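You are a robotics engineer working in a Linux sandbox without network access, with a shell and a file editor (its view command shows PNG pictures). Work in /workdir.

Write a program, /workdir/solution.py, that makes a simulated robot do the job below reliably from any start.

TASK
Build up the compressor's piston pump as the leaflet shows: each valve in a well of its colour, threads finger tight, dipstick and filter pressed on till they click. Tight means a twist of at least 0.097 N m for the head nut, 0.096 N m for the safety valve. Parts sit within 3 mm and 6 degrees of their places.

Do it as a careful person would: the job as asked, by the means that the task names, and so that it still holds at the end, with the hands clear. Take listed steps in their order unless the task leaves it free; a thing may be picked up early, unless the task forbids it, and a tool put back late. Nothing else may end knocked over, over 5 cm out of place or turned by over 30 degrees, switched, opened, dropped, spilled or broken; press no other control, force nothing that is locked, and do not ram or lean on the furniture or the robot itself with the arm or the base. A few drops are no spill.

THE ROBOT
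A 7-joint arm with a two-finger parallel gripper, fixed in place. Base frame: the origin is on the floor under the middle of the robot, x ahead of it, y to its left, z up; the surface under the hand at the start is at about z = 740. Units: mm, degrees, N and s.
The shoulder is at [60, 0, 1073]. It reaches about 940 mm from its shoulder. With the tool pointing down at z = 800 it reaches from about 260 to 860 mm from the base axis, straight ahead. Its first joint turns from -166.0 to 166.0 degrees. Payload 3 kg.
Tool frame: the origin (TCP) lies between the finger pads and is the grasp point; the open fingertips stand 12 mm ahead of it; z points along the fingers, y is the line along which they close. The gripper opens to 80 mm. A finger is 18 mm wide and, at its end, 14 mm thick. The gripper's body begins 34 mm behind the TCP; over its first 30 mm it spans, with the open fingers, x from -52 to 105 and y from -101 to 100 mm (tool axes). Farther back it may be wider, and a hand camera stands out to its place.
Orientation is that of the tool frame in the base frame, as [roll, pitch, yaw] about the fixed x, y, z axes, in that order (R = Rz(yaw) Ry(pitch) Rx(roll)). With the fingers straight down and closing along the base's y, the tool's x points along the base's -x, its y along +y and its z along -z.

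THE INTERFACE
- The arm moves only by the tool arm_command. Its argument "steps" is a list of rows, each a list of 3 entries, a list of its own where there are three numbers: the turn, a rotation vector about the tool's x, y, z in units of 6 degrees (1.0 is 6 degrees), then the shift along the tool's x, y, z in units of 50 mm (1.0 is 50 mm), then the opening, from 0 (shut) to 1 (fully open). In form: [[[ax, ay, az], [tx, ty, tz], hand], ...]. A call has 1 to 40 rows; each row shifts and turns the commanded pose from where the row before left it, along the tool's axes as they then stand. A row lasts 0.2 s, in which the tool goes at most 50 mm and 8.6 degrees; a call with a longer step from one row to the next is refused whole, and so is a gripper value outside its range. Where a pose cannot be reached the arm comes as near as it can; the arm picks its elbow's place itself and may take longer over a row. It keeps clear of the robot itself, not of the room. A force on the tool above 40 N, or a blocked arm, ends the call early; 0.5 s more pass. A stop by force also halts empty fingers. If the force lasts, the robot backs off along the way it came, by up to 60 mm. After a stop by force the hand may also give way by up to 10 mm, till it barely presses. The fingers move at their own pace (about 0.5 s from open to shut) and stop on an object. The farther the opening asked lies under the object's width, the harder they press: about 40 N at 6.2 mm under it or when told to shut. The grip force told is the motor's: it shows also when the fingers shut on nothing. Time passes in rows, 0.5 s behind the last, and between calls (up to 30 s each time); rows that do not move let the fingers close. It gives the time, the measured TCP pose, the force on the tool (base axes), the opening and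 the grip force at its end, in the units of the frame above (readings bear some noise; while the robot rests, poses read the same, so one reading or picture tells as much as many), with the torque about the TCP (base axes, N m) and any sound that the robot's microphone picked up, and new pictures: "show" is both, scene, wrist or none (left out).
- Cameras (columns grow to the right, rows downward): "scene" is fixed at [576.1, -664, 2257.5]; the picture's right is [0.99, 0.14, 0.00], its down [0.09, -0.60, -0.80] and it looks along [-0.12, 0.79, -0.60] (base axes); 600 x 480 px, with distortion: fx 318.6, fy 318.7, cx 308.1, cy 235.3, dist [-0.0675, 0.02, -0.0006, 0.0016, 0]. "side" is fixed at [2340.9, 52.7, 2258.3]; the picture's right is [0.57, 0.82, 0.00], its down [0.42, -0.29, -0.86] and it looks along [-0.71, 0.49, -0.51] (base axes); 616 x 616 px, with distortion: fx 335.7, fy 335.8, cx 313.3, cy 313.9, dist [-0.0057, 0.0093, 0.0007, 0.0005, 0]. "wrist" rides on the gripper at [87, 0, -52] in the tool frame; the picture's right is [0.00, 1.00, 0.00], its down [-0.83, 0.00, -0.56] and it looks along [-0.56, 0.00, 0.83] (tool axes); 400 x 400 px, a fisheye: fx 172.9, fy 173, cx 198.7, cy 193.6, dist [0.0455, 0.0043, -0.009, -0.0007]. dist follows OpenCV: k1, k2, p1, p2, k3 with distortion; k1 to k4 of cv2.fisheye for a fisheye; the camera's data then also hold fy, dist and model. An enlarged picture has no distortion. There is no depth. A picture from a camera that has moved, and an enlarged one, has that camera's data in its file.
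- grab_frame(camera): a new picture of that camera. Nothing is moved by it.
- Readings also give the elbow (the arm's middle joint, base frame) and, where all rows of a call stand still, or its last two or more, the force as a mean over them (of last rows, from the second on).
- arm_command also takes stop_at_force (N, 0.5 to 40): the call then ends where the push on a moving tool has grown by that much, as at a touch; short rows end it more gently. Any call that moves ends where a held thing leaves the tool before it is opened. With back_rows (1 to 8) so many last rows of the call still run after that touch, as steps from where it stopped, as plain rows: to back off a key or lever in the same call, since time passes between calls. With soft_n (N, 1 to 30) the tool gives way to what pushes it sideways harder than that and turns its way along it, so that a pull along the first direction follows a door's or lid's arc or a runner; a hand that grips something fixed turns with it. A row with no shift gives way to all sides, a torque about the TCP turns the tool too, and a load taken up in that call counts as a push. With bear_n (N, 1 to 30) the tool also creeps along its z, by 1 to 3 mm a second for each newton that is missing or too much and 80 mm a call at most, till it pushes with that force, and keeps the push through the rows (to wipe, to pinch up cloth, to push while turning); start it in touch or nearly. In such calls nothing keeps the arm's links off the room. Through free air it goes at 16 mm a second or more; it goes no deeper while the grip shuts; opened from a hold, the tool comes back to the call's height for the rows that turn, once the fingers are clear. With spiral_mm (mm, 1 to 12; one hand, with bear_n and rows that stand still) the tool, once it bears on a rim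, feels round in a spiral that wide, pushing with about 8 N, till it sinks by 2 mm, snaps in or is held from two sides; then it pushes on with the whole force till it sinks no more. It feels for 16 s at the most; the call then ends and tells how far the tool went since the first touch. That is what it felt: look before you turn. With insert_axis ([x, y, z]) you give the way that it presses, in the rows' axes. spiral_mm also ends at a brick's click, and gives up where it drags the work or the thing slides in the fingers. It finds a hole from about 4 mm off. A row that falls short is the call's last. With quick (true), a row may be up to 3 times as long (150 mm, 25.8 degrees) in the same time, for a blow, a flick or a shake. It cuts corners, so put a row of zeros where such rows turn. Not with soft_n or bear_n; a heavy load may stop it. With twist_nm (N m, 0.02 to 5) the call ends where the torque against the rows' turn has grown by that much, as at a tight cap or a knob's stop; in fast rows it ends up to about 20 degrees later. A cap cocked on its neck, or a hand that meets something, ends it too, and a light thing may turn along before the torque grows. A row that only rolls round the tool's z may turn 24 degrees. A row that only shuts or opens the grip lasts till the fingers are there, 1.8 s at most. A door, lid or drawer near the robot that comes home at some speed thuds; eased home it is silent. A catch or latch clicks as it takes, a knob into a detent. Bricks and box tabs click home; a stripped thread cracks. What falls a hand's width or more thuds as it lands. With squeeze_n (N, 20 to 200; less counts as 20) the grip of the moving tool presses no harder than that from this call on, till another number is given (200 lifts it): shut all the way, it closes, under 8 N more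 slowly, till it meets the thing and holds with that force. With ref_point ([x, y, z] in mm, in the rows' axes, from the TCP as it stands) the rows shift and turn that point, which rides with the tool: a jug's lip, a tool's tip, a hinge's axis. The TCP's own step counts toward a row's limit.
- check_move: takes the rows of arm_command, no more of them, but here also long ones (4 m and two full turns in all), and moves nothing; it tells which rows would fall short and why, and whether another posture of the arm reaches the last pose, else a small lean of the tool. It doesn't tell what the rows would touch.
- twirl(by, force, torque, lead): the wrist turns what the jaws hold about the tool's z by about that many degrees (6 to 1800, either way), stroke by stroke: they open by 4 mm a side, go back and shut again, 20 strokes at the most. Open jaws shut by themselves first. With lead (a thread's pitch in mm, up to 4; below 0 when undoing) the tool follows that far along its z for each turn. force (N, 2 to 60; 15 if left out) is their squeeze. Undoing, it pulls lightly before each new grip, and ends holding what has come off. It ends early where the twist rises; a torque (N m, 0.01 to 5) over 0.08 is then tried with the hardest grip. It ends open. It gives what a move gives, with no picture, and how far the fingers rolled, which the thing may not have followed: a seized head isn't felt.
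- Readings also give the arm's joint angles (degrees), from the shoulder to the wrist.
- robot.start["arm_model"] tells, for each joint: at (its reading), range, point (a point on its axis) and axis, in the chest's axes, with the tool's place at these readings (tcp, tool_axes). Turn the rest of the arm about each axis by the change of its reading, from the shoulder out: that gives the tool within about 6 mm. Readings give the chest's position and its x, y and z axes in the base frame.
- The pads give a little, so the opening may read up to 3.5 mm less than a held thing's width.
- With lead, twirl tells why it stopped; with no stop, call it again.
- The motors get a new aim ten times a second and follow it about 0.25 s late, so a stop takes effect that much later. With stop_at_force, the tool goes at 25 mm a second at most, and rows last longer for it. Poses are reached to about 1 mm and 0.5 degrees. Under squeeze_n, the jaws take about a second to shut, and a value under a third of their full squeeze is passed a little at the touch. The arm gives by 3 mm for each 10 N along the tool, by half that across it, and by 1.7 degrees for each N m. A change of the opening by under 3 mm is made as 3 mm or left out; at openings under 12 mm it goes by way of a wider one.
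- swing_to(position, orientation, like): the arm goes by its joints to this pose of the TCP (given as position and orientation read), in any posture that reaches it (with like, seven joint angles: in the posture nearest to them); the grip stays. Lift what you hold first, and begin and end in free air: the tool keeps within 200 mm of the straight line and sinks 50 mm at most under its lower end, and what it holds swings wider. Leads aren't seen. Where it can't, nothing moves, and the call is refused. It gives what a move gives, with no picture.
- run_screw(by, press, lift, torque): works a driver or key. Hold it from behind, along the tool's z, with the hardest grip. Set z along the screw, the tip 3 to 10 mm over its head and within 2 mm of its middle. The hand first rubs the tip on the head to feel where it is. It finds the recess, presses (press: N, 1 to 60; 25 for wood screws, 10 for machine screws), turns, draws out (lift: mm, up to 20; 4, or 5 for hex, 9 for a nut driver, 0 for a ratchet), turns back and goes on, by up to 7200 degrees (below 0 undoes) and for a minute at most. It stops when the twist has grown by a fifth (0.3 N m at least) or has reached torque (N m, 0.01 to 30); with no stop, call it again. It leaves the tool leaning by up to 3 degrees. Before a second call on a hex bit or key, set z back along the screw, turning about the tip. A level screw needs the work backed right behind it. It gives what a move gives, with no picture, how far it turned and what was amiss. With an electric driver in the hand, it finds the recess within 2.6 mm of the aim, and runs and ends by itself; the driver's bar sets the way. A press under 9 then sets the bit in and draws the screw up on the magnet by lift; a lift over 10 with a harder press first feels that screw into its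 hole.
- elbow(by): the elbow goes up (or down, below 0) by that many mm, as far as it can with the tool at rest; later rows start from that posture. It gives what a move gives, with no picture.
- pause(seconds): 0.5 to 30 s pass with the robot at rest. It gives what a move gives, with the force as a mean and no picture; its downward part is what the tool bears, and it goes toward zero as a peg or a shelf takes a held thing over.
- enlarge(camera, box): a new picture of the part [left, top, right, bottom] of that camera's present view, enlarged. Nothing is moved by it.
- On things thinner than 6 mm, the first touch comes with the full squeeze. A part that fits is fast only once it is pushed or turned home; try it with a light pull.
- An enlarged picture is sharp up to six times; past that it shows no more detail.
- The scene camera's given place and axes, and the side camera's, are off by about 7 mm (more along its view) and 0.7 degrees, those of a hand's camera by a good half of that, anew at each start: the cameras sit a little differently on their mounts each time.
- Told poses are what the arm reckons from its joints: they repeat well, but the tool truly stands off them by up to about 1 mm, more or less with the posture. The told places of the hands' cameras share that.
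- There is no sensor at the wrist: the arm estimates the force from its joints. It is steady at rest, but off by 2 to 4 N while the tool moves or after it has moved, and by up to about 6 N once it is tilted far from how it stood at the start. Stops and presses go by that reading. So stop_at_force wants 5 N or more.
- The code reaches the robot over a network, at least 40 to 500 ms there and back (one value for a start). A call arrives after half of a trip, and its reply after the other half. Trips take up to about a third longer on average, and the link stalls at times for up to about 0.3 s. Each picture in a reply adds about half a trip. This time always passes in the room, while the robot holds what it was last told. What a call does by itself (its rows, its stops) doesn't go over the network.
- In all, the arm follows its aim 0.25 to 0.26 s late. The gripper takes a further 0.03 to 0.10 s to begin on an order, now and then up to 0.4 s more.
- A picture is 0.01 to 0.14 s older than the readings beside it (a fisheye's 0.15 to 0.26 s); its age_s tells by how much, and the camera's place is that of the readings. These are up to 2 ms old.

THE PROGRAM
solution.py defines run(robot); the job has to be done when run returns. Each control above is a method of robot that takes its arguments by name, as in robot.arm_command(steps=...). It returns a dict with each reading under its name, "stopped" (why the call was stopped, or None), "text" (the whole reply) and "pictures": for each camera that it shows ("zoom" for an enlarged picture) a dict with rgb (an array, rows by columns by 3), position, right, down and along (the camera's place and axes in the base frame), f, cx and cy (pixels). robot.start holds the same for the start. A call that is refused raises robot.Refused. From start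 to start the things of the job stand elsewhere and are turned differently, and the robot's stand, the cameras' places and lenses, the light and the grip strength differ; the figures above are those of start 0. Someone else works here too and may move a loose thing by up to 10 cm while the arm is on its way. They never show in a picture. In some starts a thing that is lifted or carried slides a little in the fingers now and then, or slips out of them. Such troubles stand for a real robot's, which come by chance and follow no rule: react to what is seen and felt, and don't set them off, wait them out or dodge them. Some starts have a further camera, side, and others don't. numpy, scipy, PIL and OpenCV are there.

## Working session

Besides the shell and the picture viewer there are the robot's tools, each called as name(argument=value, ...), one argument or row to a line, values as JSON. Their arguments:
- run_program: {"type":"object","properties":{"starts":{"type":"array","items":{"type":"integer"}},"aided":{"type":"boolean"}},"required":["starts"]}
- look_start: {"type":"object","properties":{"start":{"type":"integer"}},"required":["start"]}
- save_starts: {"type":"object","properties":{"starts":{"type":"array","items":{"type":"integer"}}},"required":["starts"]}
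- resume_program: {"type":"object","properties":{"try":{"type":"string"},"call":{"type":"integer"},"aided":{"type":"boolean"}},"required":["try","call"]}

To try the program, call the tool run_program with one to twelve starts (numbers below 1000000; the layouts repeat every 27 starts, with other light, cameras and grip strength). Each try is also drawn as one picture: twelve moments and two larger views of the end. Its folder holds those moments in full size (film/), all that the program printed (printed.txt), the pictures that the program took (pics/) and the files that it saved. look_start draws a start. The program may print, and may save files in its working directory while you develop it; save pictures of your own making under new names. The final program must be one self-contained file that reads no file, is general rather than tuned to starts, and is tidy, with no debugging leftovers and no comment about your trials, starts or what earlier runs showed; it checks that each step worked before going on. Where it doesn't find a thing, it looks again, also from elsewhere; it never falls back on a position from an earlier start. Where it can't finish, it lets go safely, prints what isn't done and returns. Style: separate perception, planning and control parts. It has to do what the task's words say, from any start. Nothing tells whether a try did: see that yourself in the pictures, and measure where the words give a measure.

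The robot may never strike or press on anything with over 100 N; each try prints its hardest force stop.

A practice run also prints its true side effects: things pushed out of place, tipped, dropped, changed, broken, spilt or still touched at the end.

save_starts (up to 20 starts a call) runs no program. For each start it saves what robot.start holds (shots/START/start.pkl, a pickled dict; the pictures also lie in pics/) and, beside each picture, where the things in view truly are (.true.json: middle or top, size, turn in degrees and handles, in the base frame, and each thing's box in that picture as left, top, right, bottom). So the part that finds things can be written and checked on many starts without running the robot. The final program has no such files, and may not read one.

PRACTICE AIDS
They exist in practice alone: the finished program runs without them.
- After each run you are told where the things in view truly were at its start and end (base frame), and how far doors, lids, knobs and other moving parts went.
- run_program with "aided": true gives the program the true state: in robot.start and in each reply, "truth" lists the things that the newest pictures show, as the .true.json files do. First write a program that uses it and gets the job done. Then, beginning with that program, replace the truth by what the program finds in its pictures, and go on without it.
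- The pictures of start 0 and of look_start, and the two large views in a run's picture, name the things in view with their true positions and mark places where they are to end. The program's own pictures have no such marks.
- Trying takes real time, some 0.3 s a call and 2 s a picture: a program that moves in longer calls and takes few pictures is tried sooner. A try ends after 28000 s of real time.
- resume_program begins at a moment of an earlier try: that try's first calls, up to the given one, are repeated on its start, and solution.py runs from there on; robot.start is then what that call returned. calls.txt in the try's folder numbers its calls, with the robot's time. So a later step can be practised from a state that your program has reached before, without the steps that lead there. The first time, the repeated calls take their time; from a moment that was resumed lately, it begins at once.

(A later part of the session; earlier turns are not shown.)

View /workdir/m218.png

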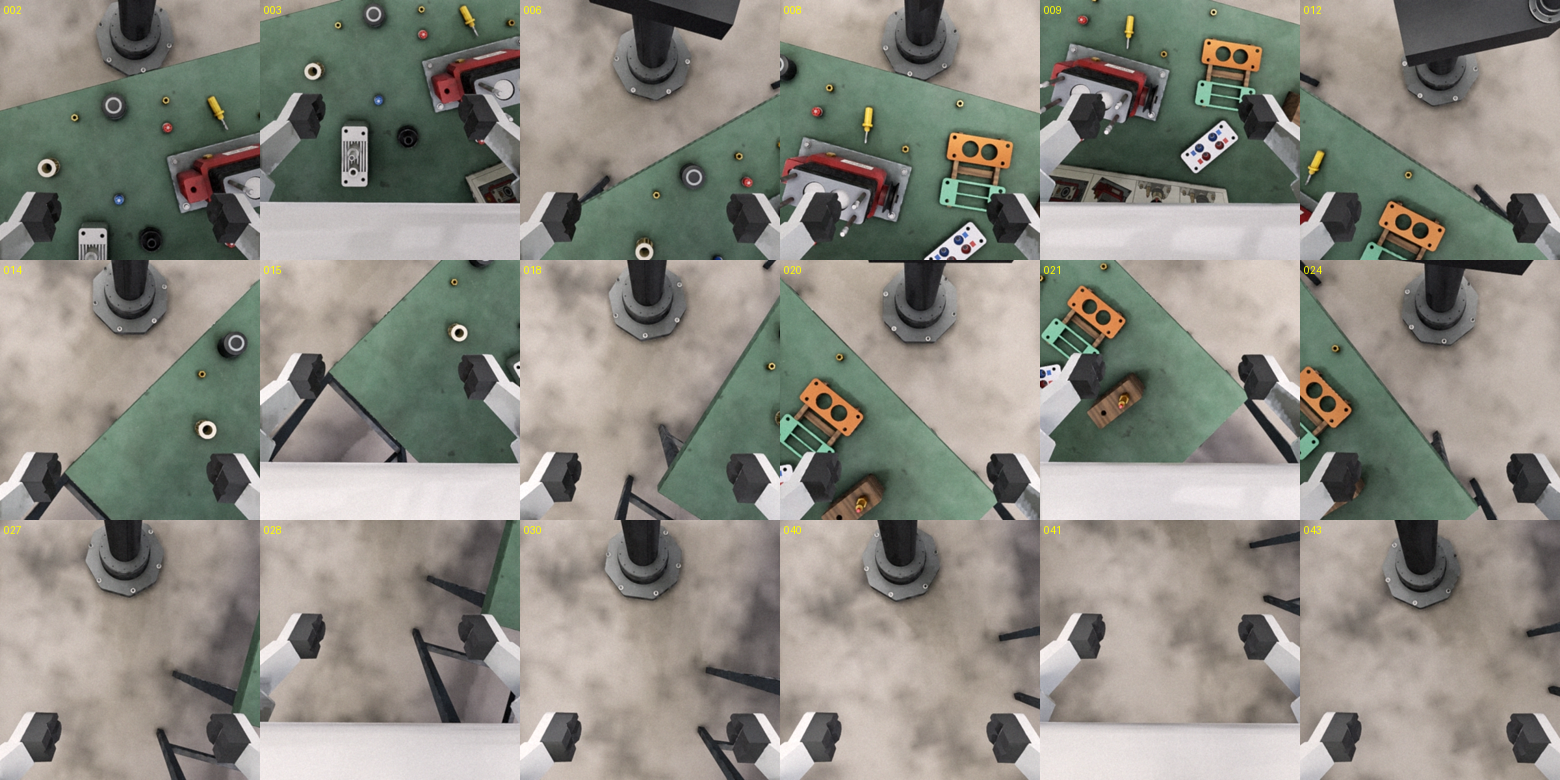

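```bash
cd /workdir && sed -n 1,330p src/e_planning.py
```

```text
# ======================================================================================
# Planning
# ======================================================================================

ALOFT = 1035.0  # the tool travels at this height, over everything on the bench,
ALOFT_RADIUS = 700.0  # and no farther than this from the shoulder
SCREW_LIFT = 2.2  # a screwed part is turned this much higher up than it is taken
SEATED = 2.0  # a part that is no farther over its seat than this sits in it
EASY_TWIST = 45.0  # the middle of the wrist's range, as a twist against the arm's bearing


def radius_of(point):
    return np.hypot(*(point - SHOULDER)[:2])


def polar_pose(angle, radius, height, twist=0.0, lean=0.0):
    """A tool pose as seen from the shoulder. A lean above zero points the fingers outward."""
    position = SHOULDER * (1, 1, 0) + radius * heading(angle) + height * Z
    return Pose(position, turn(angle * Z) @ turn(-lean * Y) @ fingers_down(twist))


def twist_of(tool):
    """How far the hand is turned about its fingers, against the arm's bearing."""
    upright = turn(swing(tool.R[:, 2], -Z)) @ tool.R
    return wrap(bearing(-upright[:, 0]) - bearing(tool.p - SHOULDER) - EASY_TWIST) + EASY_TWIST


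def poses_between(start, goal, spacing=15.0, degrees=8.0):
    """Poses on the straight way to a goal, with the hand turning the way that the wrist can."""
    ends = np.array([np.r_[tool.p, swing(-Z, tool.R[:, 2]), bearing(tool.p - SHOULDER) + twist_of(tool)]
                     for tool in (start, goal)])
    change = ends[1] - ends[0]
    count = max(np.hypot(*change[:2]) / spacing, np.linalg.norm(change[3:]) / degrees)
    return [Pose(row[:3], turn(row[3:6]) @ fingers_down(row[6]))
            for row in np.linspace(*ends, int(count) + 2)]


class Kinematics:
    """The arm's chain of joints, and its postures with the elbow up."""

    MARGIN = 6.0
    LEAST_BEND = 32.0  # an elbow that is straighter than this follows badly

    def __init__(self, start):
        model = start["arm_model"]
        chest = Pose(start["chest position"], np.array(start["chest axes"]).T)
        self.zero, self.range = np.array(model["at"]), np.array(model["range"], float)
        self.range += (self.MARGIN, -self.MARGIN)
        self.range[3, 0] = self.LEAST_BEND
        self.points, self.axes = chest @ model["point"], np.array(model["axis"]) @ chest.R.T
        self.tool = chest @ Pose(model["tcp"], np.array(model["tool_axes"]).T)

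    def chain(self, angles):
        """The joints' points and axes, and the tool's pose, at these angles."""
        moved, points, axes = Pose(), [], []
        for point, axis, change in zip(self.points, self.axes, np.radians(angles - self.zero)):
            points.append(moved @ point)
            axes.append(moved.R @ axis)
            rotation = cv2.Rodrigues(axis * change)[0]
            moved = moved @ Pose(point - rotation @ point, rotation)
        return np.array(points), np.array(axes), moved @ self.tool

    def posture(self, tool):
        """The joint angles for a tool pose, or None where it is out of easy reach."""
        angles = np.array([bearing(tool.p - SHOULDER), 20, 0, 100, 0, 60, -twist_of(tool)])
        free = [0, 1, 3, 4, 5, 6]
        for _ in range(25):
            points, axes, reached = self.chain(angles)
            miss = np.r_[(tool.p - reached.p) / 300, cv2.Rodrigues(tool.R @ reached.R.T)[0][:, 0]]
            if np.abs(miss).max() < 1e-3:
                within = (angles >= self.range[:, 0]) & (angles <= self.range[:, 1])
                return angles if within.all() else None
            slopes = np.c_[np.cross(axes, reached.p - points) / 300, axes][free]
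            step = np.degrees(np.linalg.solve(slopes @ slopes.T + 1e-4 * np.eye(6), slopes @ miss))
            angles[free] += step / max(1.0, np.abs(step).max() / 20)
        return None

    def wrist_skin(self, angles):
        """Points all over the wrist and the forearm."""
        points, axes, _ = self.chain(angles)
        along = axes[4] * np.sign(axes[4] @ (points[3] - points[5]))
        return Pose(points[5], np.c_[along, np.cross(axes[5], along), axes[5]]) @ WRIST_SKIN

    def is_smooth(self, way):
        """Whether the arm can follow these poses without its wrist flipping over."""
        postures = [angles for angles in map(self.posture, way) if angles is not None]
        return np.all(np.abs(np.diff(postures, axis=0)) < 20)

    def ascent(self, tool, start=None):
        """The way from a pose up to where the arm may swing, and the posture there, or None.

        Where the posture at the start is given, the wrist does not flip over on that way.
        """
        straight = (tool.shifted(max(0.0, z - tool.p[2]) * Z) for z in (970, 930, 890))
        clear = next((pose for pose in straight if self.posture(pose) is not None), None)
        inward = -heading(bearing(tool.p - SHOULDER))
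        for shift in (0, 40, -40, 80, -80, -120, 130, -170) if clear else ():
            shift += max(0.0, radius_of(tool.p) - ALOFT_RADIUS)
            above = tool.shifted(shift * inward + max(0.0, ALOFT - tool.p[2]) * Z)
            angles = self.posture(above)
            if angles is not None and (start is None or np.abs(angles - start).max() < 80):
                return clear, above, angles
        return None


@dataclass(eq=False)
class Grasp:
    """The tool's pose in a part's frame, the part's width there, and what speaks against it."""
    pose: Pose
    width: float
    cost: float
    floor: float  # the fingertips stay this far over the part's lowest point
    roll: float  # the hand comes in tipped sideways by this much
    skew: float  # the part turns by this much as the jaws shut on it,
    rake: float  # and one finger draws it this far to the middle

    @property
    def opening(self):
        return self.width + 11 + 2 * abs(self.rake)

    def settled(self, part):
        """The pose that a part takes as the jaws shut."""
        return part.pose @ Pose.level((0, 0, 0), self.skew) @ Pose(self.rake * Y)

    def at(self, part):
        """The tool's pose on a part."""
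        tool, reach = self.settled(part) @ self.pose @ Pose(axes=turn(self.roll * X)), self.opening / 2 + 14
        tips = tool @ dots((-9, 9), (-reach, reach), FINGERTIP)
        return tool.shifted(max(0.0, part.bottom + self.floor - tips[:, 2].min()) * Z)

    def hold(self, part):
        """The part's pose in the tool's frame once the jaws have shut."""
        lift = (self.settled(part) @ self.pose).inverse() @ self.at(part).p
        return (self.pose @ Pose(lift * (1, 0, 1))).inverse()


def grasps(height, width, leans=(0,), shifts=(0,), rolls=(0,), skews=(0,), rakes=(0,), floors=(1.5,),
           azimuths=(0,), cost=0):
    """All grasps with these leans, shifts, rolls, skews and rakes, each either way."""
    signed = [sorted({sign * value for value in values for sign in (1, -1)})
              for values in (leans, shifts, rolls, skews, rakes)]
    found = []
    for lean, shift, roll, skew, rake, floor, azimuth in itertools.product(*signed, floors, azimuths):
        pose = Pose((shift, 0, height), fingers_down(azimuth) @ turn(lean * Y))
        oddness = (8 * abs(shift) / width + abs(roll) / 8 + abs(skew) / 8 + 2 * abs(rake) ** 0.5
                   + 2 * floors.index(floor))
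        found.append(Grasp(pose, width, cost + oddness, floor, roll, skew, rake))
    return found


def slab_grasps(height, *args, **options):
    return grasps(height, 56, *args, azimuths=(0, 180), **options)


def by_its_ends(length, tilt=90):
    """The grasps of a part that lies at this tilt in which the jaws shut along its axis."""
    return [Grasp(Pose(length / 2 * Z, fingers_down(0) @ turn(side * Y) @ turn(spin * Z) @ turn(lean * Y)),
                  length, cost=0, floor=1.5, roll=0, skew=0, rake=0)
            for side, spin, lean in itertools.product((tilt, -tilt), (90, -90), range(-30, 31, 15))]


def at_arms_length(height, width, shift):
    """The grasps with the very fingertips, leaning and tipped, for a part that is hard to reach."""
    return [grasp for grasp in grasps(height, width, range(24, 46, 3), (shift,), (0, 8, 15), cost=4)
            if grasp.pose.p[0] * grasp.pose.R[0, 2] < 0]


def side_on(choices):
    """The grasps in which the hand camera does not look along the part's axis."""
    return [grasp for grasp in choices if abs(unit(grasp.pose @ CAMERA[0].pose.p - grasp.pose.p)[2]) < 0.88]


@dataclass(eq=False)
class Step:
    """One part and how it is fitted. Heights count from its seat."""
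    kind: Kind
    seat: tuple  # in the pump's frame
    entry: float  # the height at which the part may first touch
    rest: float  # the height to which it is lowered
    fitting: list  # the grasps with which it can be fitted
    spare: list  # the grasps with which it can be moved to a better place, or set upright
    squeeze: float = 40.0
    gap: float = 5.0  # how far each finger opens when it lets go
    sinks: float = 2.0  # if it catches no higher than this over its rest, it slides home when let go
    finish: str = "lay"  # or "press" or "screw"
    turns: int = 0  # the length of its thread
    twist: float = 0.0  # what counts as tight, in N m

    @property
    def spin(self):
        """How far the part may be turned in its seat before it looks the same again."""
        return {360: 1, 60: 30, ROUND: 0}[self.kind.period]

    def height_in(self, seat, pose):
        """How high a part with this pose is over its seat, or infinity if it is aside or askew."""
        off = seat.inverse() @ pose
        is_turned = self.kind.period == 360 and abs(off.yaw) > 4
        return np.inf if np.hypot(*off.p[:2]) > 2.2 or off.tilt > 4.5 or is_turned else abs(off.p[2])


def leaflet_steps():
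    """The leaflet's steps in their order."""
    slight, steep, any_lean = range(0, 50, 5), range(36, 145, 9), range(0, 181, 6)
    gasket = [*slab_grasps(7, (0, 10, 20, 30), (0, 10, 20), (0, 4), floors=(-6,)),
              *slab_grasps(0, (33,), (0, 8), (0, 5, 10, 15), floors=(0,), cost=4),
              *slab_grasps(0, (0, 20), (0, 8), floors=(0,), cost=16)]
    astray = gasket + slab_grasps(7, slight, (0, 25, 50), floors=(-6, 0), cost=16)
    dipstick = [*grasps(20, 14, steep), *grasps(2, 20, steep, floors=(2, 7.5), cost=2),
                *grasps(-23, 3.7, steep, floors=(3,), cost=5)]
    valve = [*grasps(8, 19, any_lean, (0, 3), floors=(1.5, 7.5, 9)),
             *grasps(8, 19, any_lean, (0, 3), rakes=(14, 24)), *by_its_ends(15, 101)]
    nut = [*grasps(6, 13, any_lean, (0, 3), skews=(0, 15, 30)),
           *grasps(6, 13, range(0, 25, 3), (0, 3), skews=(0, 15, 30), rakes=(15, 27)), *by_its_ends(10)]
    by_its_bosses = grasps(37.5, 63, range(60, 121, 6), (2.5,), azimuths=(90, 270), cost=3)
    head = [*slab_grasps(25, range(0, 181, 8), (0, 15, 30), (0, 5, 10)),
            *[grasp for grasp in by_its_bosses if grasp.pose.p[0] > 0]]
    return [
        Step(COPPER_KIND, (0, 0, 0), STUD_TOP, 8, gasket, astray, squeeze=20),
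        Step(DIPSTICK_KIND, OIL_HOLE, 36, 1.5, side_on(grasps(22, 14, (50, 57, 64, 85, 90, 95))),
             side_on(dipstick), squeeze=200, finish="press"),
        Step(PLATE_KIND, (0, 0, 1.5), STUD_TOP - 1.5, 0, slab_grasps(14, (0, 12)),
             slab_grasps(8, any_lean, (0, 20, 38, 52), (0, 4), rakes=(0, 6), floors=(1.5, 4)), sinks=6),
        *[Step(VALVE_KINDS["blue" if y > 0 else "red"], (x, y, 5.5), 6, 0, grasps(19.5, 17), valve,
               gap=2, sinks=6.5)
          for x, y in WELLS],
        Step(MINT_KIND, (0, 0, 11.5), STUD_TOP - 11.5, 8, gasket, astray, squeeze=20),
        Step(HEAD_KIND, (0, 0, 13), STUD_TOP - 13, 0, slab_grasps(25) + slab_grasps(27, (12,)),
             head, squeeze=200, sinks=4),
        *[Step(NUT_KIND, (x, y, 39), STUD_TOP - 39, 8.2, grasps(13.5, 13), nut, gap=2.75,
               finish="screw", turns=6, twist=0.097)
          for x, y in STUDS],
        Step(SAFETY_KIND, (BOSS, 0, 44), 8.2, 3.6,
             [*grasps(24, 17, range(0, 36, 7), rolls=(0, 7), skews=(0, 15), floors=(12,)),
              *grasps(21, 17, range(45, 91, 9), skews=(30,), cost=2)],
             grasps(17, 17, steep, skews=(30,)) + grasps(31, 13, any_lean, skews=(0, 30), cost=3),
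             gap=3, finish="screw", turns=3, twist=0.096),
        Step(BASE_KIND, (SPIGOT, 0, 55), 12.2, 1.5, grasps(23.5, 19), grasps(6, 49, any_lean),
             squeeze=200, finish="press"),
        Step(ELEMENT_KIND, (SPIGOT, 0, 60.3), 12.7, 0, grasps(22, 36),
             grasps(13, 36, any_lean, floors=(1.5, 8)) + by_its_ends(22) + at_arms_length(19, 36, 8), squeeze=20),
        Step(COVER_KIND, (SPIGOT, 0, 60.3), 22, 1.5, grasps(20, 50),
             grasps(15, 50, any_lean, floors=(1.5, 8)), squeeze=200, finish="press")]


@dataclass
class Plan:
    """A part is taken as if it had the pose source, for its seat at the pose target or to be put down."""
    grasp: Grasp
    source: Pose
    target: Pose = None


@dataclass
class Nudge:
    """The shut fingers go from the pose tool by a shift, beside a part or bearing on it."""
    tool: Pose
    shift: np.ndarray
    bears: bool


def slide(part, point, shift):
    """The stages by which a part slides and turns on the level as one of its points is moved."""
    inertia, stages = np.sum(np.ptp(part.corners(), axis=0)[:2] ** 2) / 12, [part]
    for share in (0, 0.25, 0.5, 0.75):
        pivot = point + share * shift
        lever = (pivot - stages[-1].middle) * (1, 1, 0)
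        yaw = np.degrees(np.cross(lever, shift / 4)[2] / (inertia + lever @ lever))
        stages.append(Body(part.shape, Pose.level(pivot + shift / 4, yaw) @ stages[-1].pose.shifted(-pivot)))
    return stages[1:]


def alike(pose, period):
    """The poses in which a thing with this period is the same as in this one."""
    return [pose @ Pose.level((0, 0, 0), yaw) for yaw in np.arange(0, 360, period or 15)]


def best_of(rated):
    """Of pairs of a rating (or None) and a choice, the one that is rated best, or two Nones."""
    return max((pair for pair in rated if pair[0] is not None), key=lambda pair: pair[0],
               default=(None, None))


def release(kind, hold, opening):
    """How best to let go of a part so held, on the bench: a cost, the hand's lean and the part's drop.

    A part that has fallen over is turned as far upright as the hand can lean, and tips the rest.
    """
    leans = np.arange(-90, 91, 1.5)
    ups = (fingers_down(0) @ turn(np.outer(leans, Y)))[:, 2]
    skin = hand_skin(opening)[::3]
    lowest = (skin @ ups.T - np.where(skin[:, 2:] > -7, 0.5, 5)).min(0)
    drops = np.maximum((hold @ kind.shape.skin(3) @ ups.T).min(0) - lowest, 0)
    tilts = np.degrees(np.arccos(np.clip(ups @ hold.R[:, 2], -1, 1)))
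    rests = np.array([look.resting.tilt for look in kind.looks])
    goal = rests.max() if kind.lies else 0
    results = goal if kind.lies else rests[np.abs(tilts[:, None] + 15 - rests).argmin(1)]
    costs = np.abs(results - goal) / 3 + np.abs(tilts - results) / 6 + drops / 2 + np.abs(leans) / 20
    best = np.argmin(costs)
    return costs[best], leans[best], drops[best]


def rests_so(kind, pose, level):
    """Whether a part that is let go in this pose will stay as it is."""
    return (Body(kind.shape, pose).bottom < level + 7
            and any(abs(look.resting.tilt - pose.tilt) < 4 for look in kind.looks))


class Planner:
    """Chooses poses of the hand that are in reach and clear of everything in the scene."""

    AMPLE = 12.0  # more room round the hand than this is no better
    BEST = 6 * AMPLE ** 0.5
    HEADROOM = 18.0  # what is carried keeps this far over other things

    def __init__(self, kinematics, scene):
        self.kinematics, self.scene = kinematics, scene
        self.letdowns = []  # the poses that the hand has gone for in vain in the present step

    def rate(self, tool, opening, part=None, least=1.2):
        """How good a pose of the hand is, or None where it will not do."""
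        skin = hand_skin(opening)
        points = tool @ skin
        if np.min(points[:, 2] - np.where(skin[:, 2] > -7, -1, 2.5)) < self.scene.level:
            return None
        room = self.scene.room(points, self.AMPLE, part)
        angles = self.kinematics.posture(tool) if room >= least else None
        if angles is None or self.kinematics.ascent(tool, angles) is None:
            return None
```

```bash
cd /workdir && sed -n 331,600p src/e_planning.py
```

```text
        points = self.kinematics.wrist_skin(angles)
        wrist_room = min(self.scene.room(points, 2 * self.AMPLE, part),
                         points[:, 2].min() - self.scene.level)
        if wrist_room < 3:
            return None
        return 6 * np.sqrt(np.clip(room, 0.01, wrist_room / 2)) - (abs(twist_of(tool) - EASY_TWIST) / 90) ** 3

    def rate_for_work(self, tool, opening, part, least=1.2):
        """Rates a pose in which the camera has to see the fingers, and by how the hand has fared there."""
        rating = self.rate(tool, opening, part, least)
        doubt = sum(3 + 6 * (tool.angle_to(other) < 20) for other in self.letdowns
                    if np.linalg.norm(other.p - tool.p) < 15)
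        if rating is None or doubt > 9 or self.scene.covers(tool @ (0.13 * LENS[None]), tool @ LENS, part)[0]:
            return None
        return rating - doubt

    def ways(self, part, choices):
        """The grasps that come from above, each with its cost and the part in the turns that suit it."""
        pose, period = part.pose, part.kind.period
        if period == ROUND:
            is_lying = abs(pose.R[2, 2]) < 0.94
            side = np.cross(Z, pose.R[:, 2]) if is_lying else self.scene.pump.pose.R[:, 1]
            pose, period = pose @ Pose.level((0, 0, 0), bearing(side @ pose.R) - 90), 180 * is_lying
        guises = [Body(part.shape, guise) for guise in alike(pose, period)]
        verticals, found = np.array([guise.pose.R[2] for guise in guises]), []
        for grasp in choices:
            ups = verticals @ turn(grasp.skew * Z) @ grasp.pose.R @ turn(grasp.roll * X)
            slant = 0.06 if grasp.floor == 0 else 0.15 if grasp.skew else 0.4
            suits = (ups[:, 2] < -0.4) & (np.abs(ups[:, 1]) < slant)
            if suits.any():
                lean = np.degrees(np.arccos(min(1.0, -ups[suits, 2].mean())))
                roll = np.degrees(np.arcsin(np.abs(ups[suits, 1]).mean()))
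                found.append((grasp.cost + lean / 4 + roll / 2, grasp, list(itertools.compress(guises, suits))))
        return found

    def taking(self, part, grasp, guises):
        """The rating of the best of these turns of a part for a grasp, and that one."""
        def rate(guise):
            tool = grasp.at(guise)
            shutting = (tool @ hand_skin(width) for width in np.arange(grasp.opening - 20, grasp.width, -20))
            if (part.room(tool @ hand_skin(grasp.opening), 2) < 0.5
                    or any(self.scene.room(points, 1, part) < 0 for points in shutting)):
                return None
            return self.rate_for_work(tool, grasp.opening, part)
        return best_of((rate(guise), guise) for guise in guises)

    def stroke(self, step, seat):
        """Where the hand begins its strokes on a screwed part, and how far it can roll in each."""
        grasp = step.fitting[0]
        tools = [seat @ Pose(grasp.pose.p + SCREW_LIFT * Z, fingers_down(-angle))
                 for angle in range(0, 360, 10)]
        ratings = np.array([self.rate(tool, grasp.width + 2 * step.gap, least=0.2) or 0 for tool in tools])
        return best_of((rating + span / 30 if rating > 0 else None, (tool, span))
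                       for first, tool in enumerate(tools) for span in (60, 120, 180, 240)
                       for rating in [np.roll(ratings, -first)[:span // 10 + 1].min()])[1]

    def seating(self, step, seat, part, width, hold):
        """The rating of the best of the poses that a part so held may have in its seat, and that one."""
        poses = alike(seat, 360 if step.kind.period == 360 else 6 if step.gap < 3 else 15)
        if step.finish == "screw" and hold.R[2, 2] < -0.999:
            stroke = self.stroke(step, seat)
            poses = [Pose(seat.p, turn((stroke[0] @ hold).yaw * Z))] if stroke else poses

        def rate(tool):
            rating = self.rate_for_work(tool.shifted(step.rest * Z), width + 2 * step.gap, part, 0.2)
            return rating if rating and self.kinematics.ascent(tool.shifted((step.entry + 55) * Z)) else None
        return best_of((rate(pose @ hold.inverse()), pose) for pose in poses)

    def fitting(self, part, step, seat):
        """The best plan to take a part from where it is straight to its seat, or None."""
        best, plan = -np.inf, None
        for cost, grasp, guises in sorted(self.ways(part, step.fitting), key=lambda way: way[0]):
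            taken, guise = self.taking(part, grasp, guises) if best < self.BEST - cost else (None, None)
            if taken is not None and best < taken - cost:
                seated, target = self.seating(step, seat, part, grasp.width, grasp.hold(guise))
                if seated is not None and best < min(taken, seated + 6) - cost:
                    best, plan = min(taken, seated + 6) - cost, Plan(grasp, guise.pose, target)
        return plan

    def moving(self, part, step):
        """The best plan to take a part so that it can be put down in a better way, or None."""
        ways = [(cost + release(part.kind, grasp.hold(guises[0]), grasp.opening)[0], grasp, guises)
                for cost, grasp, guises in self.ways(part, step.spare)]
        best, plan = -np.inf, None
        for cost, grasp, guises in sorted(ways, key=lambda way: way[0]):
            taken, guise = self.taking(part, grasp, guises) if best < self.BEST - cost else (None, None)
            if taken is not None and best < taken - cost:
                best, plan = taken - cost, Plan(grasp, guise.pose)
        return plan

    def placing(self, part, hold, opening, step, seat):
        """A pose on bare bench for a part so held, if possible one from which it can be fitted."""
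        _, lean, drop = release(part.kind, hold, opening)
        spots = np.array([polar_pose(angle, radius, self.scene.level).p
                          for angle in range(-60, 121, 3) for radius in range(470, 701, 25)])
        room = Relief(self.scene, part).room(spots) - 0.6 * part.shape.radius
        merits = (np.minimum(room, 60) + np.minimum(self.scene.pump.distance(spots + 60 * Z), 130) / 3
                  - apart(spots, part.middle) / 20 - 1000 * (room < 10))
        fallback = None
        for _ in range(16):
            spot = spots[np.argmax(merits)]
            merits[apart(spots, spot) < 45] -= 300
            rated = []
            for azimuth, lift in itertools.product(range(0, 360, 30), (0, 15) if drop > 10 else (0,)):
                body = Body(part.shape, Pose(axes=fingers_down(azimuth) @ turn(lean * Y)) @ hold)
                body.pose = body.pose.shifted(spot + (drop + lift) * Z - (*body.middle[:2], body.bottom))
                if self.scene.room(body.pose @ body.shape.skin(8), 10, part) >= 10:
                    rating = self.rate(body.pose @ hold.inverse(), opening, part, 6)
                    rated += [(rating - lift / 5, body)] if rating else []
            for _, body in sorted(rated, key=lambda pair: -pair[0])[:2]:
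                fallback = fallback or body.pose
                if not rests_so(part.kind, body.pose, self.scene.level) or self.fitting(
                        Thing(part.shape, body.pose, part.kind), step, seat):
                    return body.pose
        return fallback

    def escapes(self, part):
        """Points of a part, each with a shift that would take the part to a better place; the best first.

        Parts that are much smaller may be shoved aside.
        """
        scene, skin, found = copy.copy(self.scene), part.shape.skin(8), []
        scene.loose = [other for other in scene.loose if other.shape.radius > part.shape.radius / 4]
        relief, least = Relief(scene, part), min(scene.room(part.pose @ skin, 1, part), 0) - 2
        sizes = part.shape.high - part.shape.low
        along = part.pose.R[:, np.argmax(sizes)] * sizes.max() * (1, 1, 0)
        shares = (0, 0.35, -0.35) if np.linalg.norm(along) > 40 else (0,)
        for share, angle, length in itertools.product(shares, range(0, 360, 20), (20, 40, 75, 130)):
            point, shift = part.middle + share * along, length * heading(scene.pump.pose.yaw + angle)
            *passed, end = slide(part, point, shift)
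            points = end.pose @ skin
            rooms = [scene.room(body.pose @ skin, 30, part) for body in (*passed, end)]
            if min(rooms) > least and relief.room(end.middle[None])[0] > 0:
                far = max(0, apart(points, SHOULDER).min() - 620) + max(0, 450 - radius_of(end.middle))
                merit = rooms[-1] / 2 + scene.room(points + 90 * Z, 110, part) / 2 - far / 3 - 10 * abs(share)
                found.append((merit, point, shift))
        return sorted(found, key=lambda escape: -escape[0])

    def nudging(self, part):
        """The best way for the shut fingers to move a part that they cannot take, or None.

        They push it from the side where they can, or else bear on its top and draw it along.
        """
        best, nudge, skin, top = -np.inf, None, hand_skin(2)[::3], part.corners()[:, 2].max()
        turns = [(abs(lean) / 5 + abs(roll) / 3, fingers_down(azimuth) @ turn(lean * Y) @ turn(roll * X))
                 for azimuth in self.scene.pump.pose.yaw + np.arange(0, 360, 30)
                 for lean, roll in [*itertools.product((0, -8, -15, -23, -30, -37, -45, 20), [0]),
                                    *itertools.product((0, -12, -24), (20, -20))]]
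        styles = [(cost + more, axes, floor, aside)
                  for more, floor, aside in ((0, 1.5, 0), (3, 8.5, 0), (6, 1.5, 7), (15, None, 0))
                  if top > part.bottom + 3 + (floor or -3) for cost, axes in turns]
        for merit, point, shift in self.escapes(part)[:60]:
            for cost, axes, floor, aside in sorted(styles, key=lambda style: style[0]):
                cost += abs(wrap(bearing(axes[:, 1]) - bearing(shift), 90)) / 8 * bool(floor)
                if best >= merit - cost + self.BEST:
                    continue
                tool = Pose(point + aside * unit(axes[:, 0]), axes) @ Pose(-FINGERTIP * Z)
                tool = tool.shifted((part.bottom + (floor or 0) - (tool @ skin)[:, 2].min()) * Z)
                while part.room(tool @ skin, 4) < (4 if floor else 0.5):
                    tool = tool.shifted(-4 * unit(shift) if floor else 2 * Z)
                rating = self.rate_for_work(tool, 2, part)
                if rating is not None and best < merit - cost + rating and all(
                        self.rate(tool.shifted(share * shift), 2, part) for share in (1, 0.6, 0.3)):
                    best, nudge = merit - cost + rating, Nudge(tool, shift, bears=not floor)
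        return nudge

    def awkward(self, steps):
        """The parts, each with its step, that could not go straight to their seats in their turn."""
        scene = copy.copy(self.scene)
        scene.loose, scene.fitted = list(scene.loose), list(scene.fitted)
        ahead, found = Planner(self.kinematics, scene), []
        for step in steps:
            seat = scene.pump.pose @ Pose(step.seat)
            parts = scene.of_kind(step.kind)
            part = next((part for part in parts if ahead.fitting(part, step, seat)), None)
            if parts and part is None:
                part = parts[0]
                found.append((part, step))
            scene.loose = [other for other in scene.loose if other is not part]
            scene.fitted.append(Thing(step.kind.shape, seat, step.kind))
        return found

    def carrying(self, start, goal, part, hold, width):
        """A way for the hand and what it holds, or None.

        It keeps low up to some point, and from there on high enough for the rest. Of such ways it
        is the one on which a part that slips out would come to the least harm.
        """
        skin = np.vstack([hand_skin(width), hold @ part.shape.skin(4)])
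        outline = hold @ part.shape.skin(np.inf)
        tight, wide = Relief(self.scene, part), Relief(self.scene, part, 10)

        def harm(way):
            points = np.array([tool @ outline for tool in way])
            risks = tight.risk(points.reshape(-1, 3)).reshape(len(way), -1).mean(1)
            middles = points.mean(1)
            lengths = np.linalg.norm(np.diff(middles, axis=0), axis=1)
            return lengths @ ((middles[:, 2] - self.scene.level) * (1 + 4 * risks))[1:]

        def climb(tool, height):
            heights = np.linspace(tool.p[2], height, 2 + int(abs(height - tool.p[2]) / 20))
            return [Pose((*tool.p[:2], z), tool.R) for z in heights[1:-1]]

        def by_way_of(stop, heights_of):
            low, high = poses_between(start, stop), poses_between(stop, goal)
            heights = heights_of(low + high)
            if None in heights:
                return None
            heights = minimum_filter1d(maximum_filter1d(heights, 7), 5)
            rest = np.maximum.accumulate(heights[len(low):][::-1])[::-1]
            low = [Pose((*tool.p[:2], z), tool.R) for tool, z in zip(low, heights)]
            high = [Pose((*tool.p[:2], z), tool.R) for tool, z in zip(high, rest)]
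            return [start, *climb(start, heights[0]), *low, *climb(low[-1], rest[0]), *high]

        def roughly(route):
            return [tool.p[2] + wide.depth(tool @ outline) + self.HEADROOM for tool in route]

        def exactly(route):
            return [self.lowest(tool, skin, wide if k else tight) for k, tool in enumerate(route)]

        spots = goal.p + dots(range(-315, 316, 45), range(-315, 316, 45), 0)
        spots = spots[tight.room(spots + goal.R @ outline.mean(0)) > 35]
        stops = [Pose(spot, goal.R) for spot in (goal.p, start.p, *spots)]
        stops.sort(key=lambda stop: harm(by_way_of(stop, roughly)))
        ways = filter(None, (by_way_of(stop, exactly) for stop in stops[:8] + [goal]))
        return next(filter(self.kinematics.is_smooth, sorted(ways, key=harm)), None)

    def lowest(self, tool, skin, relief):
        """The least height at which the tool and the wrist are clear and in reach here, or None."""
        tool = tool.shifted((relief.depth(tool @ skin) + self.HEADROOM) * Z)
        for _ in range(6):
            angles = self.kinematics.posture(tool)
            lift = 25 if angles is None else relief.depth(self.kinematics.wrist_skin(angles)) + self.HEADROOM
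            if lift < 1:
                return tool.p[2]
            tool = tool.shifted(lift * Z)
        return None

    def viewpoint(self, target, mount, twist=0.0):
        """A pose, high up, from which the hand camera looks down on a point of the bench."""
        rated = []
        for azimuth in bearing(target - SHOULDER) + np.arange(-90, 181, 45):
            for lean in (34, 24, 12, 0, -12):
                axes = fingers_down(azimuth) @ turn(lean * Y)
                along, offset = axes @ mount.R[:, 2], axes @ mount.p
                distance = max(390, (ALOFT + offset[2] - target[2]) / -along[2])
                tool = Pose(target - distance * along - offset, axes)
                if radius_of(tool.p) <= ALOFT_RADIUS:
                    rated.append((lean - abs(wrap(twist_of(tool) - twist)) / 12, tool))
        rated.sort(key=lambda pair: -pair[0])
        return next((tool for _, tool in rated if self.rate(tool, FULL_OPENING, least=10)), None)

    def closeups(self, thing):
        """Up to two poses from which the hand camera sees a thing well, each from another side."""
        points = thing.middle + (thing.corners() - thing.middle) * (1, 1, 0) + 4 * Z
        rated = []
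        angle, radius = bearing(thing.middle - SHOULDER), radius_of(thing.middle)
        for twist, height, lean in itertools.product(range(0, 360, 30), (80, 130, 190), (0, 22, -15)):
            tool = polar_pose(angle, radius, thing.middle[2], twist, lean) @ Pose(-height * Z)
            rating = self.rate(tool, FULL_OPENING, least=10)
            if rating:
                hidden = self.scene.covers(points, tool @ LENS, thing)
                rated.append((rating - 30 * hidden.mean() - height / 30 - abs(lean) / 3, tool))
        first = best_of(rated)[1]
        second = best_of((rating + min(tool.angle_to(first), 90) / 5, tool)
                         for rating, tool in rated if tool.angle_to(first) > 45)[1]
        return [tool for tool in (first, second) if tool]
```

```bash
cd /workdir && cat src/h_hand.py src/i_job.py
```

```text
class Hand:
    """Takes parts, and lays, presses or screws them into their seats."""

    TRIES = [(0, 0), (0, 0), (0.7, 0), (-0.7, 0), (0, 0.7), (0, -0.7)]
    PITCH = 1.25
    HARDEST_PUSH = 32.0
    FINGER_TIGHT = 45.0  # the squeeze with which threads are turned

    def __init__(self, arm, eye, scene, planner):
        self.arm, self.eye, self.scene, self.planner = arm, eye, scene, planner
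        self.part = self.grasp = self.held = None
        self.goal = None  # the pose that the hand has last gone for

    def take(self, part, plan, squeeze):
        """Looks at a part from close by, grips it and lifts it."""
        arm, grasp = self.arm, plan.grasp
        part.pose, self.grasp = plan.source, grasp
        self.goal = grasp.at(part)
        arm.rise()
        arm.opening_aim = min(grasp.opening, FULL_OPENING)
        arm.travel(self.goal.shifted(48 * Z))
        picture = self.eye.look(part.corners(), 12)
        pose, agreement = part.measure([picture], 4, 6, self.scene.bodies(part))
        if agreement < 0.42:
            raise Missing("it is not where it was")
        part.pose = pose
        tool = grasp.at(part)
        if part.check_ends([picture]) or self.planner.rate(tool, grasp.opening, part, least=0.3) is None:
            raise Trouble("it has to be taken another way")
        self.reach_for(offset(tool, 0.7 * arm.lag(picture.tool)))
        arm.set_opening(0, squeeze)
        self.part, self.held = part, grasp.hold(part)
        if not arm.holds(grasp.width):
            raise Missing("the fingers did not get it")
        self.scene.replace(UNSEEN)
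        arm.move(arm.aim.shifted(12 * Z), step=6)
        self.look_at_held(1.0)

    def reach_for(self, aim):
        """Brings the open fingers down round a part, and notes what they meet on the way."""
        arm = self.arm
        is_thin = self.grasp.floor == 0  # the fingertips then feel their way to what it lies on
        if arm.follow([aim.shifted(35 * Z), aim.shifted(3 * is_thin * Z)], step=4, rest=2, stop_at_force=10):
            if arm.pose.p[2] > aim.p[2] + 2.5:
                tips = arm.pose @ dots([0], np.array([-1, 1]) * (arm.opening / 2 + 7), FINGERTIP)
                self.scene.fixtures += [Body(UNSEEN, Pose(tip)) for tip in tips]
                raise Lost("something is in the way of the fingers")
        elif is_thin:
            arm.follow([aim.shifted(-5 * Z)], step=0.5, rest=1, stop_at_force=6)
            arm.follow([arm.aim.shifted(-1.2 * Z)], rest=1)

    def carry(self, target):
        """Takes the held part, at a moderate pace, to somewhere over a pose."""
        goal = target @ self.held.inverse()
        way = self.planner.carrying(self.arm.aim, goal, self.part, self.held, self.grasp.width)
        if way and self.arm.can_follow(way[1:]):
            self.arm.move(*way[1:], step=20, degrees=8.5)
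        else:
            self.arm.travel(goal.shifted(45 * Z))

    def look_at_held(self, reach):
        """Measures how the part sits between the fingers. Returns the tool's pose."""
        part, others = self.part, self.scene.bodies(self.part)
        if not self.arm.holds(self.grasp.width):
            raise Lost("it slipped out of the fingers")
        picture = self.eye.look(Body(part.shape, self.arm.pose @ self.held).corners(), 8)
        turns = (0, 30) if part.kind.period == 60 else (0,)
        guesses = [Body(part.shape, picture.tool @ self.held @ Pose.level((0, 0, 0), spin)) for spin in turns]
        for reach in (reach, 2.5, 5):
            spread = np.array([min(3 * reach, 10), 0.5, min(5 * reach, 14), 1, 5 * reach, 1])
            pose, agreement = max((locate(guess, [picture], spread, others, picture.tool) for guess in guesses),
                                  key=lambda fit: fit[1])
            if agreement > 0.5:
                self.held = picture.tool.inverse() @ pose
                return picture.tool
        raise Trouble("it cannot be made out between the fingers")

    def look_at_host(self):
        """How far the pump's top layer shows to be off its known place, with the arm as it stands."""
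        host = [self.scene.pump, *[part for part in self.scene.fitted if part.kind.period == 360]][-1]
        top = self.scene.pump.pose @ dots((-66, 66), (-28, 28), host.pose.p[2] - self.scene.pump.pose.p[2] + 20)
        picture = self.eye.look(top, 4)
        others = [*self.scene.bodies(self.part), Body(self.part.shape, picture.tool @ self.held)]
        others.remove(host)
        pose, agreement = refine(host, [picture], (1, 1, 1, 0, 0, 0.5), others)
        tag('host', off=pose.p - host.pose.p, agreement=agreement)
        return (pose.p - host.pose.p) * (1, 1, 0) * (agreement > 0.6 and apart(pose.p, host.pose.p) < 2.5)

    def line_up(self, target, entry):
        """Brings the held part just over its entry. Returns the aim that takes it to the target."""
        lags = []
        for height, reach in ((10, 1.0), (4, 0.4)):
            aim = offset(target @ self.held.inverse(), np.mean(lags or [np.zeros(6)], axis=0))
            self.arm.follow([aim.shifted((entry + height) * Z)], step=5, rest=2, stop_at_force=12)
            lags.append(self.arm.lag(self.look_at_held(reach)))
        return offset(target @ self.held.inverse(), np.mean(lags, axis=0))

    def height_over(self, target):
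        return (self.arm.pose @ self.held).p[2] - target.p[2]

    def insert(self, step, target):
        """Lowers the held part into its seat, and tries again a little aside where it catches."""
        arm, entry, rest = self.arm, step.entry, step.rest
        self.goal = target.shifted(rest * Z) @ self.held.inverse()
        self.carry(target.shifted((entry + 10) * Z))
        if entry < 15:
            target = target.shifted(self.look_at_host())
        for x, y in self.TRIES:
            aim = self.line_up(target.shifted((x, y, 0)), entry)
            if not self.planner.rate(target.shifted(rest * Z) @ self.held.inverse(), self.grasp.width, self.part, -1.5):
                raise Trouble("it has slid too far in the fingers")
            arm.sounds = ""
            if not arm.follow([aim.shifted(max(rest, entry - 4) * Z)], step=1, rest=1, stop_at_force=8):
                arm.follow([aim.shifted(rest * Z)], step=2.5 if entry > 20 else 1, rest=2,
                           stop_at_force=14 if step.finish == "press" else 8)
            self.look_at_held(0.6)
            if self.height_over(target) < rest + step.sinks and apart((arm.pose @ self.held).p, target.p) < 2.5:
                return
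            arm.move(arm.aim.shifted((entry + 30 - self.height_over(target)) * Z), step=8)
        raise Trouble("it does not go into its seat")

    def is_caught(self, step, seat):
        """Draws the held part out of its seat if it is in there. Returns whether it would not come."""
        arm = self.arm
        return (np.linalg.norm((arm.pose @ self.held).p - seat.p) < step.entry + 2
                and arm.follow([arm.aim.shifted(15 * Z)], step=3, rest=1, stop_at_force=25))

    def open(self, width, squeeze=200):
        self.part = None
        self.arm.set_opening(width, squeeze)

    def let_go(self, gap):
        self.open(self.grasp.width + 2 * gap)
        self.arm.move(self.arm.aim.shifted(55 * Z), step=12)

    def set_down(self, target):
        """Brings the held part to a pose on the bench, or just over it, and lets go."""
        tool = target @ self.held.inverse()
        self.carry(target)
        self.arm.follow([tool.shifted(6 * Z)], step=5, rest=1, stop_at_force=10)
        self.arm.follow([tool], step=2, rest=2, stop_at_force=8)
        self.part.pose = target
        self.let_go(5.5)

    def set_down_here(self):
        """Lowers the held part till it touches whatever is under it, and lets go."""
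        height = Body(self.part.shape, self.arm.pose @ self.held).bottom - self.scene.level
        self.arm.follow([self.arm.pose.shifted(-height * Z)], step=5, rest=1, stop_at_force=8)
        self.let_go(5.5)

    def nudge(self, nudge):
        """Moves a part along with the fingers together."""
        arm, self.goal = self.arm, nudge.tool
        arm.rise()
        self.open(2)
        arm.travel(nudge.tool.shifted(25 * Z))
        arm.follow([nudge.tool.shifted(-8 * nudge.bears * Z)], step=1.5, rest=1, stop_at_force=6)
        if nudge.bears:
            arm.follow([arm.aim.shifted(-3.5 * Z)], step=1, rest=1)
        arm.follow([arm.aim.shifted(nudge.shift)], step=3, rest=1, stop_at_force=25 if nudge.bears else 14)
        self.scene.replace(UNSEEN)
        arm.move(arm.aim.shifted(3 * Z - 3 * unit(nudge.shift)), arm.aim.shifted(30 * Z), step=10)

    def press(self, target):
        """Pushes the held part down ever harder till it clicks."""
        arm, start = self.arm, self.arm.aim
        for depth in np.arange(1.5, 26, 1.5):
            if arm.has_heard_a_click or arm.force[2] > self.HARDEST_PUSH:
                break
            if arm.follow([start.shifted(-depth * Z)]):
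                break
        arm.follow([Pose(np.r_[start.p[:2], arm.pose.p[2]], start.R)], step=5, rest=2)
        tag('press', clicked=arm.has_heard_a_click, depth=depth)
        if not arm.has_heard_a_click:
            self.look_at_held(1.0)
            if self.height_over(target) > 0.8:
                raise Trouble("it does not click home")

    def screw(self, step, target, height):
        """Turns a part down its thread from this height, stroke by stroke, and then tightens it."""
        arm, wide = self.arm, step.fitting[0].width + 2 * step.gap
        first, span = self.planner.stroke(step, target) or (None, 0)
        if first is None:
            raise OutOfReach("there is no room to turn it")
        is_poised = self.part is not None and arm.aim.angle_to(first) < 6
        lag = arm.lag(arm.pose) * (1, 1, 0, 1, 1, 0) * is_poised

        def at(angle, turned):
            lift = max(0.0, height - SCREW_LIFT - self.PITCH * turned / 360)
            return offset(first.nudged([0, 0, -lift, 0, 0, angle]), lag)

        if is_poised:
            pivot = Pose(target.p)
            arm.follow([pivot @ Pose.level(-0.4 * k * Z, -20 * k) @ pivot.inverse() @ arm.aim
                        for k in (1, 2, 3)], rest=1)
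            self.open(wide, self.FINGER_TIGHT)
            arm.move(at(0, 0), degrees=ROLL)
        else:
            if self.part:
                self.let_go(step.gap)
            arm.rise()
            self.open(wide, self.FINGER_TIGHT)
            arm.travel(at(0, 0).shifted(25 * Z))
            arm.follow([at(0, 0)], step=4, rest=2, stop_at_force=10)
        for turned in range(span, int(360 * step.turns * height / step.rest) + 1, span):
            arm.stroke(at(span, turned), span, wide)
        twists = [0.0]
        while min(twists[-2:]) < step.twist and len(twists) < 20:
            twists.append(self.tighten([at(angle, np.inf) for angle in range(0, 61, 15)], step))
            tag('tight', twist=twists[-1])
        arm.move(arm.aim.shifted(55 * Z), step=12)
        if min(twists[-2:]) < step.twist:
            raise Trouble("it does not get tight")

    def tighten(self, poses, step):
        """Rolls the shut fingers through these poses. Returns the twist that the hexagon bore, in N m.

        A hexagon that stays behind forces the jaws apart, and its corners then have a known lever.
        """
        arm, width, widths, grips = self.arm, step.fitting[0].width, [], []
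        arm.opening_aim = 0
        for pose in poses:
            arm.follow([pose], degrees=ROLL, rest=2)
            widths.append(arm.opening)
            grips.append(arm.reply["finger_force"])
        arm.set_opening(width + 2 * step.gap, self.FINGER_TIGHT)
        arm.move(poses[0], degrees=ROLL)
        lever = 0.7 * width / np.sqrt(3)
        return lever * min(grips[1:]) / 1000 if np.ptp(widths[1:]) > 0.06 * width else 0.0


# ======================================================================================
# The job
# ======================================================================================

class Job:
    """Goes through the leaflet's steps, and checks each before the next."""

    ROUNDS = 30

    def __init__(self, robot):
        self.scene, self.arm = Scene(), Arm(robot)
        self.eye, self.planner = Eye(robot, self.arm), Planner(self.arm.kinematics, self.scene)
        self.scout = Scout(self.arm, self.eye, self.scene, self.planner)
        self.hand = Hand(self.arm, self.eye, self.scene, self.planner)
        self.steps = leaflet_steps()
        self.part = None  # the part that is being worked on
        self.missed = None  # the kinds that have to be searched for, and where to begin

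    def run(self):
        self.scout.find_pump()
        self.scout.search(BENCH_KINDS)
        for part, step in self.planner.awkward(self.steps):
            self.persist(step, functools.partial(self.clear_out, part, part.middle))
        valve_steps = [step for step in self.steps if step.kind.shape is VALVE]
        while self.steps:
            for step in valve_steps if self.steps[0].kind is MINT_KIND else ():
                self.review(step)
            self.persist(self.steps[0], self.fit)
            self.steps.pop(0)

    def review(self, step):
        """Checks a part once more before it is covered, and fits it anew if it has left its seat."""
        part = min(self.scene.fitted, key=lambda part: np.linalg.norm(part.pose.p - self.seat_of(step).p))
        self.scene.fitted.remove(part)
        self.scene.loose.append(part)
        self.steps.insert(0, step)
        self.persist(step, self.fit)
        self.steps.pop(0)

    def persist(self, step, action):
        """Repeats an action for a step till it says that it is done, and mends what goes wrong."""
        self.planner.letdowns.clear()
        for _ in range(self.ROUNDS):
            self.hand.goal = None
            try:
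                if self.hand.part:
                    self.put_down(step)
                elif self.missed:
                    self.scout.search(*self.missed, self.levels(step))
                    self.missed = None
                elif action(step):
                    return
            except Trouble as trouble:
                print(f"The {step.kind.name}: {trouble}.")
                if self.hand.goal and type(trouble) is not Lost:
                    self.planner.letdowns.append(self.hand.goal)
                if isinstance(trouble, Missing):
                    self.scout.misses.append(self.part)
                if isinstance(trouble, Lost) and self.part in self.scene.loose:
                    self.lose()
        raise Unfinished(f"the {step.kind.name} could not be fitted")

    def lose(self):
        """Gives up the present part's place, and has it searched for where it was last."""
        arm, hand = self.arm, self.hand
        self.scene.forget(self.part)
        self.missed = ([self.part.kind], arm.pose.p if hand.part else self.part.middle)
        if arm.opening_aim == 0:
            hand.open(max(hand.grasp.width, arm.opening) + 6)

    def seat_of(self, step):
        return self.scene.pump.pose @ Pose(step.seat)

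    def levels(self, step):
        """The heights on the pump at which a step's part may come to lie."""
        tops = [part.pose.p[2] + 2 * part.shape.solids[0].half[2]
                for part in self.scene.fitted if part.kind.period == 360]
        deck = self.scene.pump.pose.p[2]
        levels = [self.seat_of(step).p[2] + step.kind.shape.low[2] + 3, max([deck, *tops]),
                  deck + STUD_TOP, deck + SHELF, deck + OIL_HOLE[2]]
        return [level for k, level in enumerate(levels) if all(abs(level - other) > 8 for other in levels[:k])]

    def clear_out(self, part, place, step):
        """Moves a part from its place to a better one while the pump is still low, if that can be done."""
        plan = part in self.scene.loose and apart(part.middle, place) < 10 and self.planner.moving(part, step)
        if plan:
            self.part = part
            self.hand.take(part, plan, step.squeeze)
        return not plan

    def put_down(self, step):
        hand, part, seat = self.hand, self.hand.part, self.seat_of(step)
        if hand.is_caught(step, seat):
            part.pose = seat.shifted(step.rest * Z)
            hand.let_go(step.gap)
            return
        target = self.planner.placing(part, hand.held, hand.grasp.opening, step, seat)
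        if target is None:
            raise Unfinished(f"there is no place to put the {part.kind.name} down")
        hand.set_down(target)
        if rests_so(part.kind, target, self.scene.level):
            part.pose = target.shifted((self.scene.level - part.bottom) * Z)
        else:
            self.lose()

    def fit(self, step):
        """Takes a step's part a stage further. Returns whether it then sits as it should."""
        hand, seat = self.hand, self.seat_of(step)
        if not self.scene.of_kind(step.kind):
            self.scene.strayed.add(step.kind)
            self.scout.search([step.kind])
        parts = sorted(self.scene.of_kind(step.kind), key=lambda part: abs(radius_of(part.pose.p) - 550))
        if not parts:
            raise Unfinished(f"no {step.kind.name} was found")
        self.part = min(parts, key=lambda part: step.height_in(seat, part.pose))
        height = step.height_in(seat, self.part.pose)
        if step.finish == "screw" and height < step.rest + 2:
            self.screw(step, seat, min(height, step.rest))
        elif step.finish != "lay" or height > SEATED:
            self.part, plan = self.choose(parts, step, seat)
            if plan is None:
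                self.draw_clear()
                return False
            hand.take(self.part, plan, step.squeeze)
            if plan.target is None:
                return False
            self.seat(step, plan.target)
        if not self.scout.inspect(self.part, step, seat) and step.finish == "lay":
            raise Lost("it cannot be made out in its place")
        if step.height_in(seat, self.part.pose) > SEATED:
            raise Trouble("it does not sit in its place")
        self.scene.loose.remove(self.part)
        self.scene.fitted.append(self.part)
        return True

    def choose(self, parts, step, seat):
        """One of these parts and a plan for it, if possible one that takes it straight to its seat.

        One that lies on top of the pump comes first, since it is in the others' way.
        """
        parts = [part for part in parts if part.middle[2] > self.scene.pump.pose.p[2]] or parts
        for planning in (functools.partial(self.planner.fitting, seat=seat), self.planner.moving):
            for part in parts:
                plan = planning(part, step)
                if plan:
                    return part, plan
        return parts[0], None

    def draw_clear(self):
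        nudge = self.planner.nudging(self.part)
        if nudge is None:
            self.planner.letdowns.clear()
            self.scene.replace(UNSEEN)
            raise Missing("the hand cannot get at it")
        self.hand.nudge(nudge)
        self.planner.letdowns.append(nudge.tool)
        self.part.pose = self.part.pose.shifted(0.7 * nudge.shift)
        self.lose()

    def seat(self, step, target):
        """Brings the held part into its seat, finishes it as its step says, and lets go."""
        self.hand.insert(step, target)
        self.part.pose = target
        if step.finish == "screw":
            self.screw(step, target, step.rest)
            return
        if step.finish == "press":
            self.hand.press(target)
        self.hand.let_go(step.gap)

    def screw(self, step, target, height):
        self.part.pose = target
        try:
            self.hand.screw(step, target, height)
        except Trouble as trouble:
            self.hand.open(step.fitting[0].width + 2 * step.gap)
            is_there = self.scout.look_round_seat(self.part, step)
            raise (Trouble if is_there else Lost)(str(trouble)) from None

    def stand_down(self):
        """Puts down what the hand may hold, and leaves it high over the bench."""
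        hand = self.hand
        for action in (lambda: hand.part and self.put_down(self.steps[0]),
                       lambda: hand.part and hand.set_down_here(), self.arm.rise):
            try:
                action()
            except (Trouble, Unfinished) as trouble:
                print(f"While standing down: {trouble}.")


def run(robot):
    job = Job(robot)
    try:
        job.run()
    except (Trouble, Unfinished, robot.Refused) as trouble:
        print(f"Stopped: {trouble}.")
        print("Not done:", ", ".join(step.kind.name for step in job.steps))
    job.stand_down()
```

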